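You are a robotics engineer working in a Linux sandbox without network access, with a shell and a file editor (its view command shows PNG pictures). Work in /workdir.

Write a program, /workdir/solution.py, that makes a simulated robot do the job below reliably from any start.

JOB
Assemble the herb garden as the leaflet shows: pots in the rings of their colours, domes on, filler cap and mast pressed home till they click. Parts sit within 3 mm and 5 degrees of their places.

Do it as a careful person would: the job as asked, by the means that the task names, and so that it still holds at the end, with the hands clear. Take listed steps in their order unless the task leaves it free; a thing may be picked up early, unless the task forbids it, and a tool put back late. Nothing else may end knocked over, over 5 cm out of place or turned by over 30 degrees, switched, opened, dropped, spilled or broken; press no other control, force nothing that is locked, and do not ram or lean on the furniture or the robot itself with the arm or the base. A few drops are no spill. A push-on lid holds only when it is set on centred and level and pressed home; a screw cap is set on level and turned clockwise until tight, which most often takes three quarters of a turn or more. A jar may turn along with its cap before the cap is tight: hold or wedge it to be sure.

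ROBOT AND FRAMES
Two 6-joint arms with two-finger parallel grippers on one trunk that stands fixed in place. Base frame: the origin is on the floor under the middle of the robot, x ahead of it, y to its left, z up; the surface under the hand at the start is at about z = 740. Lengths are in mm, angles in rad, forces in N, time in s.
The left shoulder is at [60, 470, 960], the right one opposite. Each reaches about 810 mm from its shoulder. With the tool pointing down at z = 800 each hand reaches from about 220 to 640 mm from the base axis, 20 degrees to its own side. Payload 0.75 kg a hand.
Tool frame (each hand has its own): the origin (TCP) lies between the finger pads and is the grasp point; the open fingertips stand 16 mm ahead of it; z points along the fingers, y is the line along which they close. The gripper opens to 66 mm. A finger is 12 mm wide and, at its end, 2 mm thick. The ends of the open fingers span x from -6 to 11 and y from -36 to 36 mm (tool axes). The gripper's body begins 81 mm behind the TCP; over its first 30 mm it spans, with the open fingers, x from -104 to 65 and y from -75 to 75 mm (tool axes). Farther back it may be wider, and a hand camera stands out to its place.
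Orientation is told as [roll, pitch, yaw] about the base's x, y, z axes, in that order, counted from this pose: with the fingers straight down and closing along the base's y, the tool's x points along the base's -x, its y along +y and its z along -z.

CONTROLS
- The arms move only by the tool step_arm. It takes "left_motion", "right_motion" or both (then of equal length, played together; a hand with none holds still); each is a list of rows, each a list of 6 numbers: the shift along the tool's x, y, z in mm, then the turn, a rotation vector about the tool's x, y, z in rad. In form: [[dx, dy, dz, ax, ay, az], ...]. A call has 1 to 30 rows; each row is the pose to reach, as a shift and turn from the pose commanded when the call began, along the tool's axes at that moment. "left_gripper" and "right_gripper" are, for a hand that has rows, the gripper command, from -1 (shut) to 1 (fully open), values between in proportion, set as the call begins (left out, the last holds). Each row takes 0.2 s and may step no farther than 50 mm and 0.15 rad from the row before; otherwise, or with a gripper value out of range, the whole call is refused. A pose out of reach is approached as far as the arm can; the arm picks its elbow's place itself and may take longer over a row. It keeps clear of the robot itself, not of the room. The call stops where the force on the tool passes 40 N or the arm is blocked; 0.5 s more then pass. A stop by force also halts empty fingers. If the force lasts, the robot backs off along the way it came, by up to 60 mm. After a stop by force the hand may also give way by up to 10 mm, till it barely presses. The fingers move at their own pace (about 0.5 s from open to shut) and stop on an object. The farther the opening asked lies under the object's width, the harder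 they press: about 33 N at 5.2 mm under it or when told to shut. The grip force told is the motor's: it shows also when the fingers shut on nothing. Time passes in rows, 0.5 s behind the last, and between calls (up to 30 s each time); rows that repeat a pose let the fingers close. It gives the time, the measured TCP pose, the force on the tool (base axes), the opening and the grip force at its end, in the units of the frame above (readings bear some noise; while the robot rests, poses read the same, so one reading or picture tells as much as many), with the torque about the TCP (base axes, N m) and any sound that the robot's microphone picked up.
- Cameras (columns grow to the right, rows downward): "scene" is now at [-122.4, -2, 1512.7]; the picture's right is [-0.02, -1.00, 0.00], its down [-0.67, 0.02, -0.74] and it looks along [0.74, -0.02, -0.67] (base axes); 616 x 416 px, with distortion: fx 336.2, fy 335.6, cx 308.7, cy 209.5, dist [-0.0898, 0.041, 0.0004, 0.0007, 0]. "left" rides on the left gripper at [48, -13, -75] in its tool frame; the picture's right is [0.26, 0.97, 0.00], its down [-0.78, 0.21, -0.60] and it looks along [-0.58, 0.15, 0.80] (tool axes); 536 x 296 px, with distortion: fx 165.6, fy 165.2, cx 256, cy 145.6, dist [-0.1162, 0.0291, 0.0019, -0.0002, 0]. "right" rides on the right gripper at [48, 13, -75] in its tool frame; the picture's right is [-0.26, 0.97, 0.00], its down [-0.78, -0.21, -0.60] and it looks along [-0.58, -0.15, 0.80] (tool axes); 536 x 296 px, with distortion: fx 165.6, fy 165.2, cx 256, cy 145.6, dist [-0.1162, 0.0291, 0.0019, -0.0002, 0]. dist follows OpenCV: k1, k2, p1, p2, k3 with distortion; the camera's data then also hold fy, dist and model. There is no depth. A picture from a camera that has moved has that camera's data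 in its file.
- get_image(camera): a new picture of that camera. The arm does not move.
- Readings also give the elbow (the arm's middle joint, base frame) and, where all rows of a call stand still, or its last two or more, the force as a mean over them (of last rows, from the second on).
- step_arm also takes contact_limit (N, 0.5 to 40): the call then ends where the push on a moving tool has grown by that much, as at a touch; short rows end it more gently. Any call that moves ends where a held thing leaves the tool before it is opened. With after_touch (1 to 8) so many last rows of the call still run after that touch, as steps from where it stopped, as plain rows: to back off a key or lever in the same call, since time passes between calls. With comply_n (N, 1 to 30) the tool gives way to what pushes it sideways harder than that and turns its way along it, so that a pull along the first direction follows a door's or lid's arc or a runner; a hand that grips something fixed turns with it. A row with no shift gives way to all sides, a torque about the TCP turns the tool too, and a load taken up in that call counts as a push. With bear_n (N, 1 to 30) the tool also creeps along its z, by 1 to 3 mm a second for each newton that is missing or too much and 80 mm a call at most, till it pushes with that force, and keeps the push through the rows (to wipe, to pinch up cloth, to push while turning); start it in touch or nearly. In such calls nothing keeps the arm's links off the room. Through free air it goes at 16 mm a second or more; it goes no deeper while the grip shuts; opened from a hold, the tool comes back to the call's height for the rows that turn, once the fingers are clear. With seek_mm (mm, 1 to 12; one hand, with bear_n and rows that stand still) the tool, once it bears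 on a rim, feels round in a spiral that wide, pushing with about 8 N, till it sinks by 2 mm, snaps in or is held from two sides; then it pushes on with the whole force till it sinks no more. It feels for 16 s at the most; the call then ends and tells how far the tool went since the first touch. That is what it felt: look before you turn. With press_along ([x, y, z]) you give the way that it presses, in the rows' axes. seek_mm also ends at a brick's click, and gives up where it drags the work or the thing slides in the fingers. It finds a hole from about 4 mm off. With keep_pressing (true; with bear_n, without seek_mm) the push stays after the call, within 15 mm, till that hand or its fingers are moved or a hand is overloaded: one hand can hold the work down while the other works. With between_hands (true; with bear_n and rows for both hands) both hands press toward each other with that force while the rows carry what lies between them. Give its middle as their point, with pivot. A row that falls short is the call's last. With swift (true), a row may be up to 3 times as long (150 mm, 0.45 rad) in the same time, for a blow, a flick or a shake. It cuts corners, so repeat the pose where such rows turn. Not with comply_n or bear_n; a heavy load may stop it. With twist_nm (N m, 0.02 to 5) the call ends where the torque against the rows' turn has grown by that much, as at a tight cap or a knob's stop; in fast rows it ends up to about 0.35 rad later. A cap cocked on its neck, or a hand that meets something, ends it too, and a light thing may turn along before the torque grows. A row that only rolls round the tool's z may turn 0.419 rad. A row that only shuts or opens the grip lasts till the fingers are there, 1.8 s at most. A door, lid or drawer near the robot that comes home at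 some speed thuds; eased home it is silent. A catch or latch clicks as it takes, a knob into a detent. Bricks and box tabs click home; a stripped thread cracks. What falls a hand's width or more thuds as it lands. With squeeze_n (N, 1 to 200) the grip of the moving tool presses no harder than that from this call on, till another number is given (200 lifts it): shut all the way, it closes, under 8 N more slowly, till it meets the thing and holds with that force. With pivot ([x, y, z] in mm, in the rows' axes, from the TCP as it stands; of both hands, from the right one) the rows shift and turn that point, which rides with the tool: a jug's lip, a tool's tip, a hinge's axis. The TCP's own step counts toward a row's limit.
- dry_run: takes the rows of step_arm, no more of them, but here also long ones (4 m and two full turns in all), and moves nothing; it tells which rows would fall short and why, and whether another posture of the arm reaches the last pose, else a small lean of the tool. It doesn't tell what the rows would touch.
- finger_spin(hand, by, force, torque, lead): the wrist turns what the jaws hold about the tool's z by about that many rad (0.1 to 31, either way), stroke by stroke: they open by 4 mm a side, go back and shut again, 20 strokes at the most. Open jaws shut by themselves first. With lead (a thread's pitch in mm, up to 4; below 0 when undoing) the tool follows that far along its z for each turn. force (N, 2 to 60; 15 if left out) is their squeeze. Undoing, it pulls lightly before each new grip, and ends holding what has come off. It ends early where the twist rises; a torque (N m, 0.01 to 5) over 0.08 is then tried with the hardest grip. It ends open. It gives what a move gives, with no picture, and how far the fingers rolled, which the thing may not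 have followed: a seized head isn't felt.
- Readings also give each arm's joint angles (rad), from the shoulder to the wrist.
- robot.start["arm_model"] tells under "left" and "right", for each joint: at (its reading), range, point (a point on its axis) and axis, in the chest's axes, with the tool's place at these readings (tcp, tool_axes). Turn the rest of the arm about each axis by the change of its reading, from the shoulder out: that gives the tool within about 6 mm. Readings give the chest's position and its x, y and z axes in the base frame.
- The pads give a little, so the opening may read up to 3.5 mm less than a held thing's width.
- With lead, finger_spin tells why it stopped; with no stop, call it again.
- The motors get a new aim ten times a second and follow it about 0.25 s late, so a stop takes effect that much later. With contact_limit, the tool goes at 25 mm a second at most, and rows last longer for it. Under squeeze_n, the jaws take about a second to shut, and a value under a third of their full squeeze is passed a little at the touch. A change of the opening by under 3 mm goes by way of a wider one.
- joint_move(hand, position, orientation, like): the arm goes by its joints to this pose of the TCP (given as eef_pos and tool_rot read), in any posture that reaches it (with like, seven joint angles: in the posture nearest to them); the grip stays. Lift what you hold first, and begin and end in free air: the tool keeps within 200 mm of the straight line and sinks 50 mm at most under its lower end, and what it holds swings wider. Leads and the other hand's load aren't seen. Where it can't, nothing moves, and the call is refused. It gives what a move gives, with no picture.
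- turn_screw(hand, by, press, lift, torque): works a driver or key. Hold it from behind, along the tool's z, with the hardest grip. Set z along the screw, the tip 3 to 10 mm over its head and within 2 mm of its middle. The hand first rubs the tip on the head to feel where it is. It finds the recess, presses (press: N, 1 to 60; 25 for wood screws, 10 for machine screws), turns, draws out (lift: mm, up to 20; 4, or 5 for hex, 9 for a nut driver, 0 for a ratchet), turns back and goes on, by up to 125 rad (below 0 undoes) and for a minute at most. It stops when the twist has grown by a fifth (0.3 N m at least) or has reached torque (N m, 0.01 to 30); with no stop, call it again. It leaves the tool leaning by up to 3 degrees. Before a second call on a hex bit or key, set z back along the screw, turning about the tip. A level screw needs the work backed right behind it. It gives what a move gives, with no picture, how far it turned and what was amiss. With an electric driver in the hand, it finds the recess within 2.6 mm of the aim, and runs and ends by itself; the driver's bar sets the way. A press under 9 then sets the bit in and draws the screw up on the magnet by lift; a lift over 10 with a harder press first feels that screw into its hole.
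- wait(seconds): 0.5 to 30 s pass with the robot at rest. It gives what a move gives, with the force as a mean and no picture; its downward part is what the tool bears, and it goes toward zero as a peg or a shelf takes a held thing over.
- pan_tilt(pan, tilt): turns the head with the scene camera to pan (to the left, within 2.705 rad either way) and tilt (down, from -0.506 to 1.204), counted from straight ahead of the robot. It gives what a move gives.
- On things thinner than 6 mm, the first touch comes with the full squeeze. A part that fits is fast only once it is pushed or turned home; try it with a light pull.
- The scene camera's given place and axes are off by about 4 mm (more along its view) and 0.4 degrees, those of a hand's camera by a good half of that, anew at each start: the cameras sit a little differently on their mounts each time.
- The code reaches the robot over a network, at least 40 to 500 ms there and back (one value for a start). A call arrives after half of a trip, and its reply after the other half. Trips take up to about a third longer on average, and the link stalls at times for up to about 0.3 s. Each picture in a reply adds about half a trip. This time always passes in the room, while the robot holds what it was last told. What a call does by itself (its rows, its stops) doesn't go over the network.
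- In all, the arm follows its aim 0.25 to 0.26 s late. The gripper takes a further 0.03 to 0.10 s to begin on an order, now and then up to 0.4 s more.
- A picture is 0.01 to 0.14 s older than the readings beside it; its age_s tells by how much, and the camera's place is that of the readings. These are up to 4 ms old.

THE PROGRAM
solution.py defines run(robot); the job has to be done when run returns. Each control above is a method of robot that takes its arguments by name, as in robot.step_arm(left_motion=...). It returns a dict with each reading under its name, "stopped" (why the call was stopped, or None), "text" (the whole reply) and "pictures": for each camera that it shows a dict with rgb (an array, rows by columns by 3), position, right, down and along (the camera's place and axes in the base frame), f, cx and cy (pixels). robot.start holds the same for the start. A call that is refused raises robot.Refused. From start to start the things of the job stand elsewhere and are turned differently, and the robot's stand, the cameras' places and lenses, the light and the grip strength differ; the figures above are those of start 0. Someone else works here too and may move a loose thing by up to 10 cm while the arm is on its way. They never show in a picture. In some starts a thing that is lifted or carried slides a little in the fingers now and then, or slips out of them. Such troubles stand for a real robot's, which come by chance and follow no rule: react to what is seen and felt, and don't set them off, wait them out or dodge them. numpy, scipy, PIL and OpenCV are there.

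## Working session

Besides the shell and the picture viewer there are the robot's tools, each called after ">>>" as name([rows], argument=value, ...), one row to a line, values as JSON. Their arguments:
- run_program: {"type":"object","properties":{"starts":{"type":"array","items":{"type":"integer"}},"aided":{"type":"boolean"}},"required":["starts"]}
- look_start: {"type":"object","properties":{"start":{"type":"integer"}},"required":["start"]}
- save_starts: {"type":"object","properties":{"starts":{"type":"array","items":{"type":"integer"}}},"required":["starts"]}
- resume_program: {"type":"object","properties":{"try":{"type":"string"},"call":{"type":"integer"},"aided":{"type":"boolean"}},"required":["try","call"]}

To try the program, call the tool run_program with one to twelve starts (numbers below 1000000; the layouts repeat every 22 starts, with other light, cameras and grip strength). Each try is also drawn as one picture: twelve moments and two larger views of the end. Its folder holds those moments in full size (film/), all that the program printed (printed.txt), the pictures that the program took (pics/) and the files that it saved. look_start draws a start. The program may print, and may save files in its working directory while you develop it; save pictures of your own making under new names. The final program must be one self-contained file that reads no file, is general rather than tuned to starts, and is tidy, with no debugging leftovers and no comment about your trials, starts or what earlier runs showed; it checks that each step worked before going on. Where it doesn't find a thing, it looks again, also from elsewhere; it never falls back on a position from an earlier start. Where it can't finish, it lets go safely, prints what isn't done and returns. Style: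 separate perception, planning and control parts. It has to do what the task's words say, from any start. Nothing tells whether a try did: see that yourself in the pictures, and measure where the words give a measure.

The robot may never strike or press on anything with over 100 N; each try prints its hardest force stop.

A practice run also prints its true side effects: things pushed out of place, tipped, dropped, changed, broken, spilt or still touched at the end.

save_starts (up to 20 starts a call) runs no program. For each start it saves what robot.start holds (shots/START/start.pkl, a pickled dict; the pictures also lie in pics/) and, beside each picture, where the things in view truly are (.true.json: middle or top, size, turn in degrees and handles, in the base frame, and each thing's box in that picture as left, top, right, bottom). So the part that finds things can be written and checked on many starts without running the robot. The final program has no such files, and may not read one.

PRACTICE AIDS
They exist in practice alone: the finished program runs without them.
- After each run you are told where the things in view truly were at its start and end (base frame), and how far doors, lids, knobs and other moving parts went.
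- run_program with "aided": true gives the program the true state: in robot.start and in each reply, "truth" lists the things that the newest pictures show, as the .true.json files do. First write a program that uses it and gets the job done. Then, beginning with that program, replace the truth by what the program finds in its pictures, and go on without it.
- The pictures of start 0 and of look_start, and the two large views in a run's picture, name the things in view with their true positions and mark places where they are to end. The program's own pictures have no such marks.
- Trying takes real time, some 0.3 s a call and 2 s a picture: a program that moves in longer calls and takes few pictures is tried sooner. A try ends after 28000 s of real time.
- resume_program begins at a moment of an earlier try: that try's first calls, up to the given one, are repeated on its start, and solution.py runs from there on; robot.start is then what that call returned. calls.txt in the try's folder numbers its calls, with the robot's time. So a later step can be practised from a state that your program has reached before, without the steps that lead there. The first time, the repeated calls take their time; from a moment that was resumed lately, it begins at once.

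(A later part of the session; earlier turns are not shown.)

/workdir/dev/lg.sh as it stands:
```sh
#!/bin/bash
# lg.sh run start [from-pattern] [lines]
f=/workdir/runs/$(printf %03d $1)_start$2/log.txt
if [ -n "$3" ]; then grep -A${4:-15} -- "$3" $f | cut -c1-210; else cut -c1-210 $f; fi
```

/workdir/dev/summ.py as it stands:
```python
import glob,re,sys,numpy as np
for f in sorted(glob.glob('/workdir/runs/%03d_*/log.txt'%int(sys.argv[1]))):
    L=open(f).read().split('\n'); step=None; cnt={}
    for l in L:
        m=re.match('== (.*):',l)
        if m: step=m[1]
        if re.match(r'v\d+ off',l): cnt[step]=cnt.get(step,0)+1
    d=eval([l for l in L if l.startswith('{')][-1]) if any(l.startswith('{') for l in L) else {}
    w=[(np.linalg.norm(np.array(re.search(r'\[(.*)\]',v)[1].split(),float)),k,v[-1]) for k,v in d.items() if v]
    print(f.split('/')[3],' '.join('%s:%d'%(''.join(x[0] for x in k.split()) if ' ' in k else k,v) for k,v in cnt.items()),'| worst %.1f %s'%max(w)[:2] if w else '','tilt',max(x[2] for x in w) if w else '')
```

>>> run_program(starts=[333,334,329,325,0,336,337,338,339,340,341,342], aided=true)

```text
start 333: the program ran to its end; ended at 832 s after 422 calls; force stops 0; side effects: none; picture: runs/032_start333/film.png
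truly, at the start (base frame, mm): herb trough middle [566.0, -15.0, 776.0], turned -78.0 degrees; float gauge middle [366.0, -146.0, 781.0], turned -120.0 degrees; pot deck middle [396.0, 311.0, 755.0], turned -101.0 degrees; basil pot middle [358.0, -292.0, 777.0], turned -51.0 degrees; seedling dome middle [462.0, -457.0, 761.0], turned -56.0 degrees; thyme pot middle [540.0, -260.0, 777.0], turned -75.0 degrees; seedling dome middle [677.0, -347.0, 761.0], turned -92.0 degrees; sage pot middle [451.0, -299.0, 777.0], turned -87.0 degrees; seedling dome middle [621.0, -469.0, 761.0], turned -109.0 degrees; grow lamp middle [629.0, 341.0, 755.0], turned -100.0 degrees; filler cap middle [598.0, -364.0, 748.0], turned -92.0 degrees; lamp mast middle [647.0, -253.0, 863.0], turned -104.0 degrees; mast holder middle [647.0, -253.0, 760.0], turned -104.0 degrees
truly, at the end (base frame, mm): herb trough middle [378.0, -2.0, 776.0], turned -89.0 degrees; float gauge middle [391.0, -105.0, 791.0], turned 165.0 degrees; pot deck middle [360.0, -1.0, 817.0], turned -89.0 degrees; basil pot middle [373.0, 91.0, 799.0], turned 48.0 degrees; seedling dome middle [373.0, 92.0, 834.0], turned -24.0 degrees; thyme pot middle [374.0, 26.0, 799.0], turned -45.0 degrees; seedling dome middle [375.0, -41.0, 834.0], turned -61.0 degrees; sage pot middle [376.0, -40.0, 799.0], turned -57.0 degrees; seedling dome middle [374.0, 25.0, 834.0], turned -46.0 degrees; grow lamp middle [408.0, -1.0, 976.0], turned -89.0 degrees; filler cap middle [334.0, -105.0, 817.0], turned -48.0 degrees; lamp mast middle [448.0, -1.0, 877.0], turned 1.0 degrees
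green pot, attempt 1: no clear way for the right arm
The herb garden is assembled.

start 334: the program ran to its end; ended at 1057 s after 624 calls; force stops 0; side effects: none; picture: runs/032_start334/film.png
truly, at the start (base frame, mm): herb trough middle [579.0, -43.0, 776.0], turned -94.0 degrees; float gauge middle [502.0, -224.0, 781.0], turned -84.0 degrees; pot deck middle [455.0, 285.0, 755.0], turned -65.0 degrees; basil pot middle [361.0, -415.0, 777.0], turned -59.0 degrees; seedling dome middle [453.0, -475.0, 761.0], turned -100.0 degrees; thyme pot middle [560.0, -296.0, 777.0], turned -91.0 degrees; seedling dome middle [647.0, -357.0, 761.0], turned -73.0 degrees; sage pot middle [389.0, -241.0, 777.0], turned -109.0 degrees; seedling dome middle [531.0, -421.0, 761.0], turned -90.0 degrees; grow lamp middle [665.0, 276.0, 755.0], turned -104.0 degrees; filler cap middle [572.0, -358.0, 748.0], turned -92.0 degrees; lamp mast middle [639.0, -246.0, 863.0], turned -91.0 degrees; mast holder middle [639.0, -246.0, 760.0], turned -91.0 degrees
truly, at the end (base frame, mm): herb trough middle [376.0, -28.0, 776.0], turned -107.0 degrees; float gauge middle [355.0, -130.0, 791.0], turned -81.0 degrees; pot deck middle [359.0, -22.0, 817.0], turned -107.0 degrees; basil pot middle [400.0, 62.0, 799.0], turned 57.0 degrees; seedling dome middle [361.0, -65.0, 834.0], turned -47.0 degrees; thyme pot middle [381.0, -1.0, 799.0], turned -32.0 degrees; seedling dome middle [380.0, -1.0, 834.0], turned -17.0 degrees; sage pot middle [361.0, -64.0, 799.0], turned -105.0 degrees; seedling dome middle [399.0, 62.0, 834.0], turned -3.0 degrees; grow lamp middle [404.0, -37.0, 976.0], turned -107.0 degrees; filler cap middle [301.0, -113.0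, 817.0], turned -110.0 degrees; lamp mast middle [442.0, -49.0, 877.0], turned -17.0 degrees
mast, attempt 1: the mast does not line up with its seat
mast, attempt 2: the mast does not go in
The herb garden is assembled.

start 329: the program ran to its end; ended at 913 s after 395 calls; force stops 0; side effects: none; picture: runs/032_start329/film.png
truly, at the start (base frame, mm): herb trough middle [499.0, -17.0, 776.0], turned -76.0 degrees; float gauge middle [325.0, -158.0, 781.0], turned -91.0 degrees; pot deck middle [478.0, 298.0, 755.0], turned -100.0 degrees; basil pot middle [378.0, -398.0, 777.0], turned -96.0 degrees; seedling dome middle [463.0, -465.0, 761.0], turned -62.0 degrees; thyme pot middle [553.0, -227.0, 777.0], turned -91.0 degrees; seedling dome middle [701.0, -354.0, 761.0], turned -64.0 degrees; sage pot middle [378.0, -323.0, 777.0], turned -84.0 degrees; seedling dome middle [655.0, -461.0, 761.0], turned -107.0 degrees; grow lamp middle [658.0, 328.0, 755.0], turned -102.0 degrees; filler cap middle [538.0, -308.0, 748.0], turned -112.0 degrees; lamp mast middle [643.0, -267.0, 863.0], turned -91.0 degrees; mast holder middle [643.0, -267.0, 760.0], turned -91.0 degrees
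truly, at the end (base frame, mm): herb trough middle [381.0, 3.0, 776.0], turned -89.0 degrees; float gauge middle [393.0, -100.0, 791.0], turned -105.0 degrees; pot deck middle [363.0, 3.0, 817.0], turned -89.0 degrees; basil pot middle [375.0, 95.0, 799.0], turned -125.0 degrees; seedling dome middle [377.0, -36.0, 834.0], turned -1.0 degrees; thyme pot middle [376.0, 29.0, 799.0], turned -64.0 degrees; seedling dome middle [376.0, 29.0, 834.0], turned -34.0 degrees; sage pot middle [377.0, -36.0, 799.0], turned -54.0 degrees; seedling dome middle [375.0, 94.0, 834.0], turned -33.0 degrees; grow lamp middle [410.0, 4.0, 976.0], turned -90.0 degrees; filler cap middle [336.0, -101.0, 817.0], turned -96.0 degrees; lamp mast middle [450.0, 4.0, 877.0], turned 0.0 degrees; mast holder middle [642.0, -268.0, 760.0], turned -91.0 degrees
The herb garden is assembled.

start 325: the program ran to its end; ended at 756 s after 449 calls; force stops 0; side effects: none; picture: runs/032_start325/film.png
truly, at the start (base frame, mm): herb trough middle [506.0, 5.0, 776.0], turned -90.0 degrees; float gauge middle [362.0, -212.0, 781.0], turned -89.0 degrees; pot deck middle [466.0, 296.0, 755.0], turned -93.0 degrees; basil pot middle [380.0, -336.0, 777.0], turned -99.0 degrees; seedling dome middle [475.0, -432.0, 761.0], turned -85.0 degrees; thyme pot middle [540.0, -218.0, 777.0], turned -86.0 degrees; seedling dome middle [642.0, -322.0, 761.0], turned -100.0 degrees; sage pot middle [482.0, -321.0, 777.0], turned -103.0 degrees; seedling dome middle [558.0, -443.0, 761.0], turned -101.0 degrees; grow lamp middle [671.0, 282.0, 755.0], turned -100.0 degrees; filler cap middle [432.0, -247.0, 748.0], turned -120.0 degrees; lamp mast middle [626.0, -200.0, 863.0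], turned -97.0 degrees; mast holder middle [626.0, -200.0, 760.0], turned -97.0 degrees
truly, at the end (base frame, mm): herb trough middle [377.0, -7.0, 776.0], turned -100.0 degrees; float gauge middle [369.0, -111.0, 791.0], turned -70.0 degrees; pot deck middle [359.0, -3.0, 817.0], turned -100.0 degrees; basil pot middle [390.0, 84.0, 799.0], turned 10.0 degrees; seedling dome middle [380.0, 20.0, 834.0], turned -19.0 degrees; thyme pot middle [379.0, 20.0, 799.0], turned -50.0 degrees; seedling dome middle [367.0, -46.0, 834.0], turned -65.0 degrees; sage pot middle [367.0, -45.0, 799.0], turned -65.0 degrees; seedling dome middle [389.0, 84.0, 834.0], turned -69.0 degrees; grow lamp middle [406.0, -13.0, 976.0], turned -100.0 degrees; filler cap middle [314.0, -101.0, 817.0], turned -100.0 degrees; lamp mast middle [445.0, -19.0, 877.0], turned -10.0 degrees
The herb garden is assembled.

start 0: the program ran to its end; ended at 678 s after 382 calls; force stops 0; side effects: none; picture: runs/032_start0/film.png
truly, at the start (base frame, mm): herb trough middle [563.0, -26.0, 776.0], turned -98.0 degrees; float gauge middle [408.0, -164.0, 781.0], turned -105.0 degrees; pot deck middle [441.0, 296.0, 755.0], turned -93.0 degrees; basil pot middle [372.0, -375.0, 777.0], turned -56.0 degrees; seedling dome middle [463.0, -443.0, 761.0], turned -100.0 degrees; thyme pot middle [526.0, -246.0, 777.0], turned -81.0 degrees; seedling dome middle [644.0, -340.0, 761.0], turned -78.0 degrees; sage pot middle [384.0, -263.0, 777.0], turned -54.0 degrees; seedling dome middle [626.0, -438.0, 761.0], turned -52.0 degrees; grow lamp middle [619.0, 284.0, 755.0], turned -72.0 degrees; filler cap middle [466.0, -332.0, 748.0], turned -66.0 degrees; lamp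 mast middle [626.0, -256.0, 863.0], turned -82.0 degrees; mast holder middle [626.0, -256.0, 760.0], turned -82.0 degrees
truly, at the end (base frame, mm): herb trough middle [380.0, -16.0, 776.0], turned -102.0 degrees; float gauge middle [368.0, -120.0, 791.0], turned -117.0 degrees; pot deck middle [363.0, -11.0, 817.0], turned -102.0 degrees; basil pot middle [396.0, 75.0, 799.0], turned -82.0 degrees; seedling dome middle [382.0, 11.0, 834.0], turned -40.0 degrees; thyme pot middle [382.0, 11.0, 799.0], turned -47.0 degrees; seedling dome middle [367.0, -54.0, 834.0], turned -76.0 degrees; sage pot middle [368.0, -53.0, 799.0], turned -37.0 degrees; seedling dome middle [396.0, 75.0, 834.0], turned 11.0 degrees; grow lamp middle [409.0, -23.0, 976.0], turned -102.0 degrees; filler cap middle [313.0, -107.0, 817.0], turned -18.0 degrees; lamp mast middle [448.0, -31.0, 877.0], turned -12.0 degrees; mast holder middle [623.0, -257.0, 760.0], turned -82.0 degrees
The herb garden is assembled.

start 336: the program ran to its end; ended at 812 s after 396 calls; force stops 0; side effects: none; picture: runs/032_start336/film.png
truly, at the start (base frame, mm): herb trough middle [506.0, -43.0, 776.0], turned -97.0 degrees; float gauge middle [521.0, -230.0, 781.0], turned -79.0 degrees; pot deck middle [405.0, 277.0, 755.0], turned -57.0 degrees; basil pot middle [401.0, -430.0, 777.0], turned -68.0 degrees; seedling dome middle [510.0, -444.0, 761.0], turned -105.0 degrees; thyme pot middle [591.0, -267.0, 777.0], turned -84.0 degrees; seedling dome middle [614.0, -348.0, 761.0], turned -104.0 degrees; sage pot middle [483.0, -300.0, 777.0], turned -86.0 degrees; seedling dome middle [697.0, -449.0, 761.0], turned -68.0 degrees; grow lamp middle [612.0, 315.0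, 755.0], turned -96.0 degrees; filler cap middle [535.0, -365.0, 748.0], turned -86.0 degrees; lamp mast middle [686.0, -256.0, 863.0], turned -83.0 degrees
truly, at the end (base frame, mm): herb trough middle [384.0, -22.0, 776.0], turned -108.0 degrees; float gauge middle [363.0, -125.0, 791.0], turned -81.0 degrees; pot deck middle [367.0, -16.0, 817.0], turned -108.0 degrees; basil pot middle [408.0, 67.0, 799.0], turned -86.0 degrees; seedling dome middle [388.0, 5.0, 834.0], turned -48.0 degrees; thyme pot middle [389.0, 5.0, 799.0], turned -56.0 degrees; seedling dome middle [368.0, -58.0, 834.0], turned -61.0 degrees; sage pot middle [368.0, -58.0, 799.0], turned -43.0 degrees; seedling dome middle [408.0, 67.0, 834.0], turned -10.0 degrees; grow lamp middle [412.0, -32.0, 976.0], turned -108.0 degrees; filler cap middle [309.0, -107.0, 817.0], turned -28.0 degrees; lamp mast middle [450.0, -43.0, 877.0], turned -18.0 degrees
The herb garden is assembled.

start 337: the program ran to its end; ended at 872 s after 488 calls; force stops 0; side effects: none; picture: runs/032_start337/film.png
truly, at the start (base frame, mm): herb trough middle [550.0, -40.0, 776.0], turned -79.0 degrees; float gauge middle [355.0, -167.0, 781.0], turned -88.0 degrees; pot deck middle [394.0, 297.0, 755.0], turned -73.0 degrees; basil pot middle [417.0, -421.0, 777.0], turned -118.0 degrees; seedling dome middle [538.0, -464.0, 761.0], turned -97.0 degrees; thyme pot middle [559.0, -252.0, 777.0], turned -78.0 degrees; seedling dome middle [631.0, -346.0, 761.0], turned -100.0 degrees; sage pot middle [390.0, -276.0, 777.0], turned -94.0 degrees; seedling dome middle [710.0, -454.0, 761.0], turned -86.0 degrees; grow lamp middle [652.0, 341.0, 755.0], turned -108.0 degrees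; filler cap middle [473.0, -303.0, 748.0], turned -126.0 degrees; lamp mast middle [650.0, -254.0, 863.0], turned -95.0 degrees; mast holder middle [650.0, -254.0, 760.0], turned -95.0 degrees
truly, at the end (base frame, mm): herb trough middle [378.0, -15.0, 776.0], turned -96.0 degrees; float gauge middle [378.0, -120.0, 791.0], turned -109.0 degrees; pot deck middle [360.0, -12.0, 817.0], turned -96.0 degrees; basil pot middle [385.0, 78.0, 799.0], turned -136.0 degrees; seedling dome middle [385.0, 78.0, 834.0], turned -76.0 degrees; thyme pot middle [378.0, 13.0, 799.0], turned -61.0 degrees; seedling dome middle [370.0, -54.0, 834.0], turned -61.0 degrees; sage pot middle [371.0, -54.0, 799.0], turned -71.0 degrees; seedling dome middle [378.0, 11.0, 834.0], turned -32.0 degrees; grow lamp middle [407.0, -18.0, 976.0], turned -97.0 degrees; filler cap middle [321.0, -113.0, 817.0], turned -87.0 degrees; lamp mast middle [447.0, -23.0, 877.0], turned -7.0 degrees
float, attempt 1: the float does not line up with its seat
The herb garden is assembled.

start 338: the program ran to its end; ended at 723 s after 399 calls; force stops 0; side effects: none; picture: runs/032_start338/film.png
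truly, at the start (base frame, mm): herb trough middle [558.0, -15.0, 776.0], turned -90.0 degrees; float gauge middle [339.0, -120.0, 781.0], turned -52.0 degrees; pot deck middle [447.0, 306.0, 755.0], turned -110.0 degrees; basil pot middle [376.0, -350.0, 777.0], turned -108.0 degrees; seedling dome middle [487.0, -435.0, 761.0], turned -83.0 degrees; thyme pot middle [543.0, -229.0, 777.0], turned -118.0 degrees; seedling dome middle [646.0, -339.0, 761.0], turned -103.0 degrees; sage pot middle [332.0, -198.0, 777.0], turned -93.0 degrees; seedling dome middle [635.0, -424.0, 761.0], turned -70.0 degrees; grow lamp middle [681.0, 274.0, 755.0], turned -60.0 degrees; filler cap middle [427.0, -250.0, 748.0], turned -66.0 degrees; lamp mast middle [642.0, -244.0, 863.0], turned -92.0 degrees
truly, at the end (base frame, mm): herb trough middle [379.0, -12.0, 776.0], turned -102.0 degrees; float gauge middle [370.0, -116.0, 791.0], turned -80.0 degrees; pot deck middle [362.0, -8.0, 817.0], turned -102.0 degrees; basil pot middle [395.0, 79.0, 799.0], turned -136.0 degrees; seedling dome middle [381.0, 15.0, 834.0], turned -21.0 degrees; thyme pot middle [382.0, 15.0, 799.0], turned -85.0 degrees; seedling dome middle [368.0, -49.0, 834.0], turned -71.0 degrees; sage pot middle [368.0, -50.0, 799.0], turned -103.0 degrees; seedling dome middle [395.0, 79.0, 834.0], turned -8.0 degrees; grow lamp middle [408.0, -18.0, 976.0], turned -102.0 degrees; filler cap middle [313.0, -104.0, 817.0], turned -35.0 degrees; lamp mast middle [447.0, -27.0, 877.0], turned -12.0 degrees
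The herb garden is assembled.

start 339: the program ran to its end; ended at 973 s after 507 calls; force stops 0; side effects: none; picture: runs/032_start339/film.png
truly, at the start (base frame, mm): herb trough middle [579.0, -30.0, 776.0], turned -101.0 degrees; float gauge middle [467.0, -257.0, 781.0], turned -93.0 degrees; pot deck middle [425.0, 319.0, 755.0], turned -71.0 degrees; basil pot middle [457.0, -423.0, 777.0], turned -68.0 degrees; seedling dome middle [552.0, -457.0, 761.0], turned -123.0 degrees; thyme pot middle [579.0, -234.0, 777.0], turned -82.0 degrees; seedling dome middle [668.0, -351.0, 761.0], turned -62.0 degrees; sage pot middle [390.0, -330.0, 777.0], turned -60.0 degrees; seedling dome middle [654.0, -423.0, 761.0], turned -86.0 degrees; grow lamp middle [645.0, 270.0, 755.0], turned -91.0 degrees; filler cap middle [500.0, -346.0, 748.0], turned -86.0 degrees; lamp mast middle [666.0, -263.0, 863.0], turned -83.0 degrees
truly, at the end (base frame, mm): herb trough middle [382.0, -30.0, 776.0], turned -114.0 degrees; float gauge middle [351.0, -129.0, 791.0], turned -85.0 degrees; pot deck middle [366.0, -22.0, 817.0], turned -114.0 degrees; basil pot middle [415.0, 57.0, 799.0], turned -76.0 degrees; seedling dome middle [363.0, -64.0, 834.0], turned -72.0 degrees; thyme pot middle [388.0, -4.0, 799.0], turned -59.0 degrees; seedling dome middle [415.0, 57.0, 834.0], turned -54.0 degrees; sage pot middle [363.0, -64.0, 799.0], turned -41.0 degrees; seedling dome middle [388.0, -4.0, 834.0], turned -35.0 degrees; grow lamp middle [409.0, -43.0, 976.0], turned -112.0 degrees; filler cap middle [299.0, -106.0, 817.0], turned -51.0 degrees; lamp mast middle [446.0, -58.0, 877.0], turned -22.0 degrees
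The herb garden is assembled.

start 340: the program ran to its end; ended at 976 s after 443 calls; force stops 0; side effects: none; picture: runs/032_start340/film.png
truly, at the start (base frame, mm): herb trough middle [590.0, -9.0, 776.0], turned -100.0 degrees; float gauge middle [354.0, -183.0, 781.0], turned -127.0 degrees; pot deck middle [477.0, 318.0, 755.0], turned -89.0 degrees; basil pot middle [406.0, -414.0, 777.0], turned -70.0 degrees; seedling dome middle [547.0, -451.0, 761.0], turned -116.0 degrees; thyme pot middle [552.0, -273.0, 777.0], turned -72.0 degrees; seedling dome middle [635.0, -325.0, 761.0], turned -98.0 degrees; sage pot middle [461.0, -327.0, 777.0], turned -96.0 degrees; seedling dome middle [730.0, -373.0, 761.0], turned -95.0 degrees; grow lamp middle [645.0, 340.0, 755.0], turned -88.0 degrees; filler cap middle [527.0, -360.0, 748.0], turned -91.0 degrees; lamp mast middle [663.0, -224.0, 863.0], turned -110.0 degrees; mast holder middle [663.0, -224.0, 760.0], turned -110.0 degrees
truly, at the end (base frame, mm): herb trough middle [376.0, -26.0, 776.0], turned -113.0 degrees; float gauge middle [345.0, -126.0, 791.0], turned -148.0 degrees; pot deck middle [360.0, -18.0, 817.0], turned -113.0 degrees; basil pot middle [409.0, 61.0, 799.0], turned -95.0 degrees; seedling dome middle [409.0, 61.0, 834.0], turned -95.0 degrees; thyme pot middle [384.0, 0.0, 799.0], turned -33.0 degrees; seedling dome middle [383.0, 0.0, 834.0], turned -62.0 degrees; sage pot middle [358.0, -60.0, 799.0], turned -58.0 degrees; seedling dome middle [358.0, -60.0, 834.0], turned -88.0 degrees; grow lamp middle [403.0, -38.0, 976.0], turned -113.0 degrees; filler cap middle [293.0, -103.0, 817.0], turned -56.0 degrees; lamp mast middle [439.0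, -54.0, 877.0], turned -23.0 degrees
mast, attempt 1: the mast does not click
The herb garden is assembled.

start 341: the program ran to its end; ended at 887 s after 423 calls; force stops 0; side effects: none; picture: runs/032_start341/film.png
truly, at the start (base frame, mm): herb trough middle [586.0, -11.0, 776.0], turned -76.0 degrees; float gauge middle [382.0, -119.0, 781.0], turned -85.0 degrees; pot deck middle [429.0, 320.0, 755.0], turned -101.0 degrees; basil pot middle [373.0, -304.0, 777.0], turned -114.0 degrees; seedling dome middle [445.0, -407.0, 761.0], turned -79.0 degrees; thyme pot middle [552.0, -246.0, 777.0], turned -93.0 degrees; seedling dome middle [724.0, -363.0, 761.0], turned -69.0 degrees; sage pot middle [460.0, -334.0, 777.0], turned -89.0 degrees; seedling dome middle [649.0, -469.0, 761.0], turned -64.0 degrees; grow lamp middle [646.0, 287.0, 755.0], turned -84.0 degrees; filler cap middle [569.0, -392.0, 748.0], turned -110.0 degrees; lamp mast middle [651.0, -236.0, 863.0], turned -101.0 degrees; mast holder middle [651.0, -236.0, 760.0], turned -101.0 degrees
truly, at the end (base frame, mm): herb trough middle [375.0, 3.0, 776.0], turned -90.0 degrees; float gauge middle [386.0, -101.0, 791.0], turned -87.0 degrees; pot deck middle [357.0, 4.0, 817.0], turned -90.0 degrees; basil pot middle [371.0, 95.0, 799.0], turned -9.0 degrees; seedling dome middle [371.0, -35.0, 834.0], turned -34.0 degrees; thyme pot middle [371.0, 31.0, 799.0], turned -89.0 degrees; seedling dome middle [371.0, 30.0, 834.0], turned -23.0 degrees; sage pot middle [372.0, -35.0, 799.0], turned -41.0 degrees; seedling dome middle [372.0, 95.0, 834.0], turned -4.0 degrees; grow lamp middle [405.0, 3.0, 976.0], turned -90.0 degrees; filler cap middle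 [329.0, -100.0, 817.0], turned -64.0 degrees; lamp mast middle [444.0, 3.0, 877.0], turned 0.0 degrees
yellow pot, attempt 1: the yellow pot is not where it was
The herb garden is assembled.

start 342: the program ran to its end; ended at 942 s after 470 calls; force stops 0; side effects: none; picture: runs/032_start342/film.png
truly, at the start (base frame, mm): herb trough middle [533.0, -23.0, 776.0], turned -113.0 degrees; float gauge middle [428.0, -241.0, 781.0], turned -97.0 degrees; pot deck middle [440.0, 310.0, 755.0], turned -88.0 degrees; basil pot middle [445.0, -442.0, 777.0], turned -125.0 degrees; seedling dome middle [548.0, -478.0, 761.0], turned -78.0 degrees; thyme pot middle [531.0, -237.0, 777.0], turned -100.0 degrees; seedling dome middle [619.0, -353.0, 761.0], turned -91.0 degrees; sage pot middle [358.0, -244.0, 777.0], turned -75.0 degrees; seedling dome middle [619.0, -448.0, 761.0], turned -95.0 degrees; grow lamp middle [637.0, 299.0, 755.0], turned -82.0 degrees; filler cap middle [448.0, -321.0, 748.0], turned -117.0 degrees; lamp mast middle [626.0, -264.0, 863.0], turned -80.0 degrees; mast holder middle [626.0, -264.0, 760.0], turned -80.0 degrees
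truly, at the end (base frame, mm): herb trough middle [381.0, -30.0, 776.0], turned -114.0 degrees; float gauge middle [350.0, -130.0, 791.0], turned -80.0 degrees; pot deck middle [364.0, -22.0, 817.0], turned -114.0 degrees; basil pot middle [414.0, 57.0, 799.0], turned -24.0 degrees; seedling dome middle [387.0, -3.0, 834.0], turned -26.0 degrees; thyme pot middle [388.0, -4.0, 799.0], turned -80.0 degrees; seedling dome middle [361.0, -64.0, 834.0], turned -82.0 degrees; sage pot middle [361.0, -63.0, 799.0], turned -80.0 degrees; seedling dome middle [415.0, 56.0, 834.0], turned -35.0 degrees; grow lamp middle [409.0, -42.0, 976.0], turned -114.0 degrees; filler cap middle [297.0, -106.0, 817.0], turned -83.0 degrees; lamp mast middle [445.0, -58.0, 877.0], turned -24.0 degrees; mast holder middle [625.0, -267.0, 760.0], turned -81.0 degrees
green dome, attempt 1: the green dome is not where it was
The herb garden is assembled.
```

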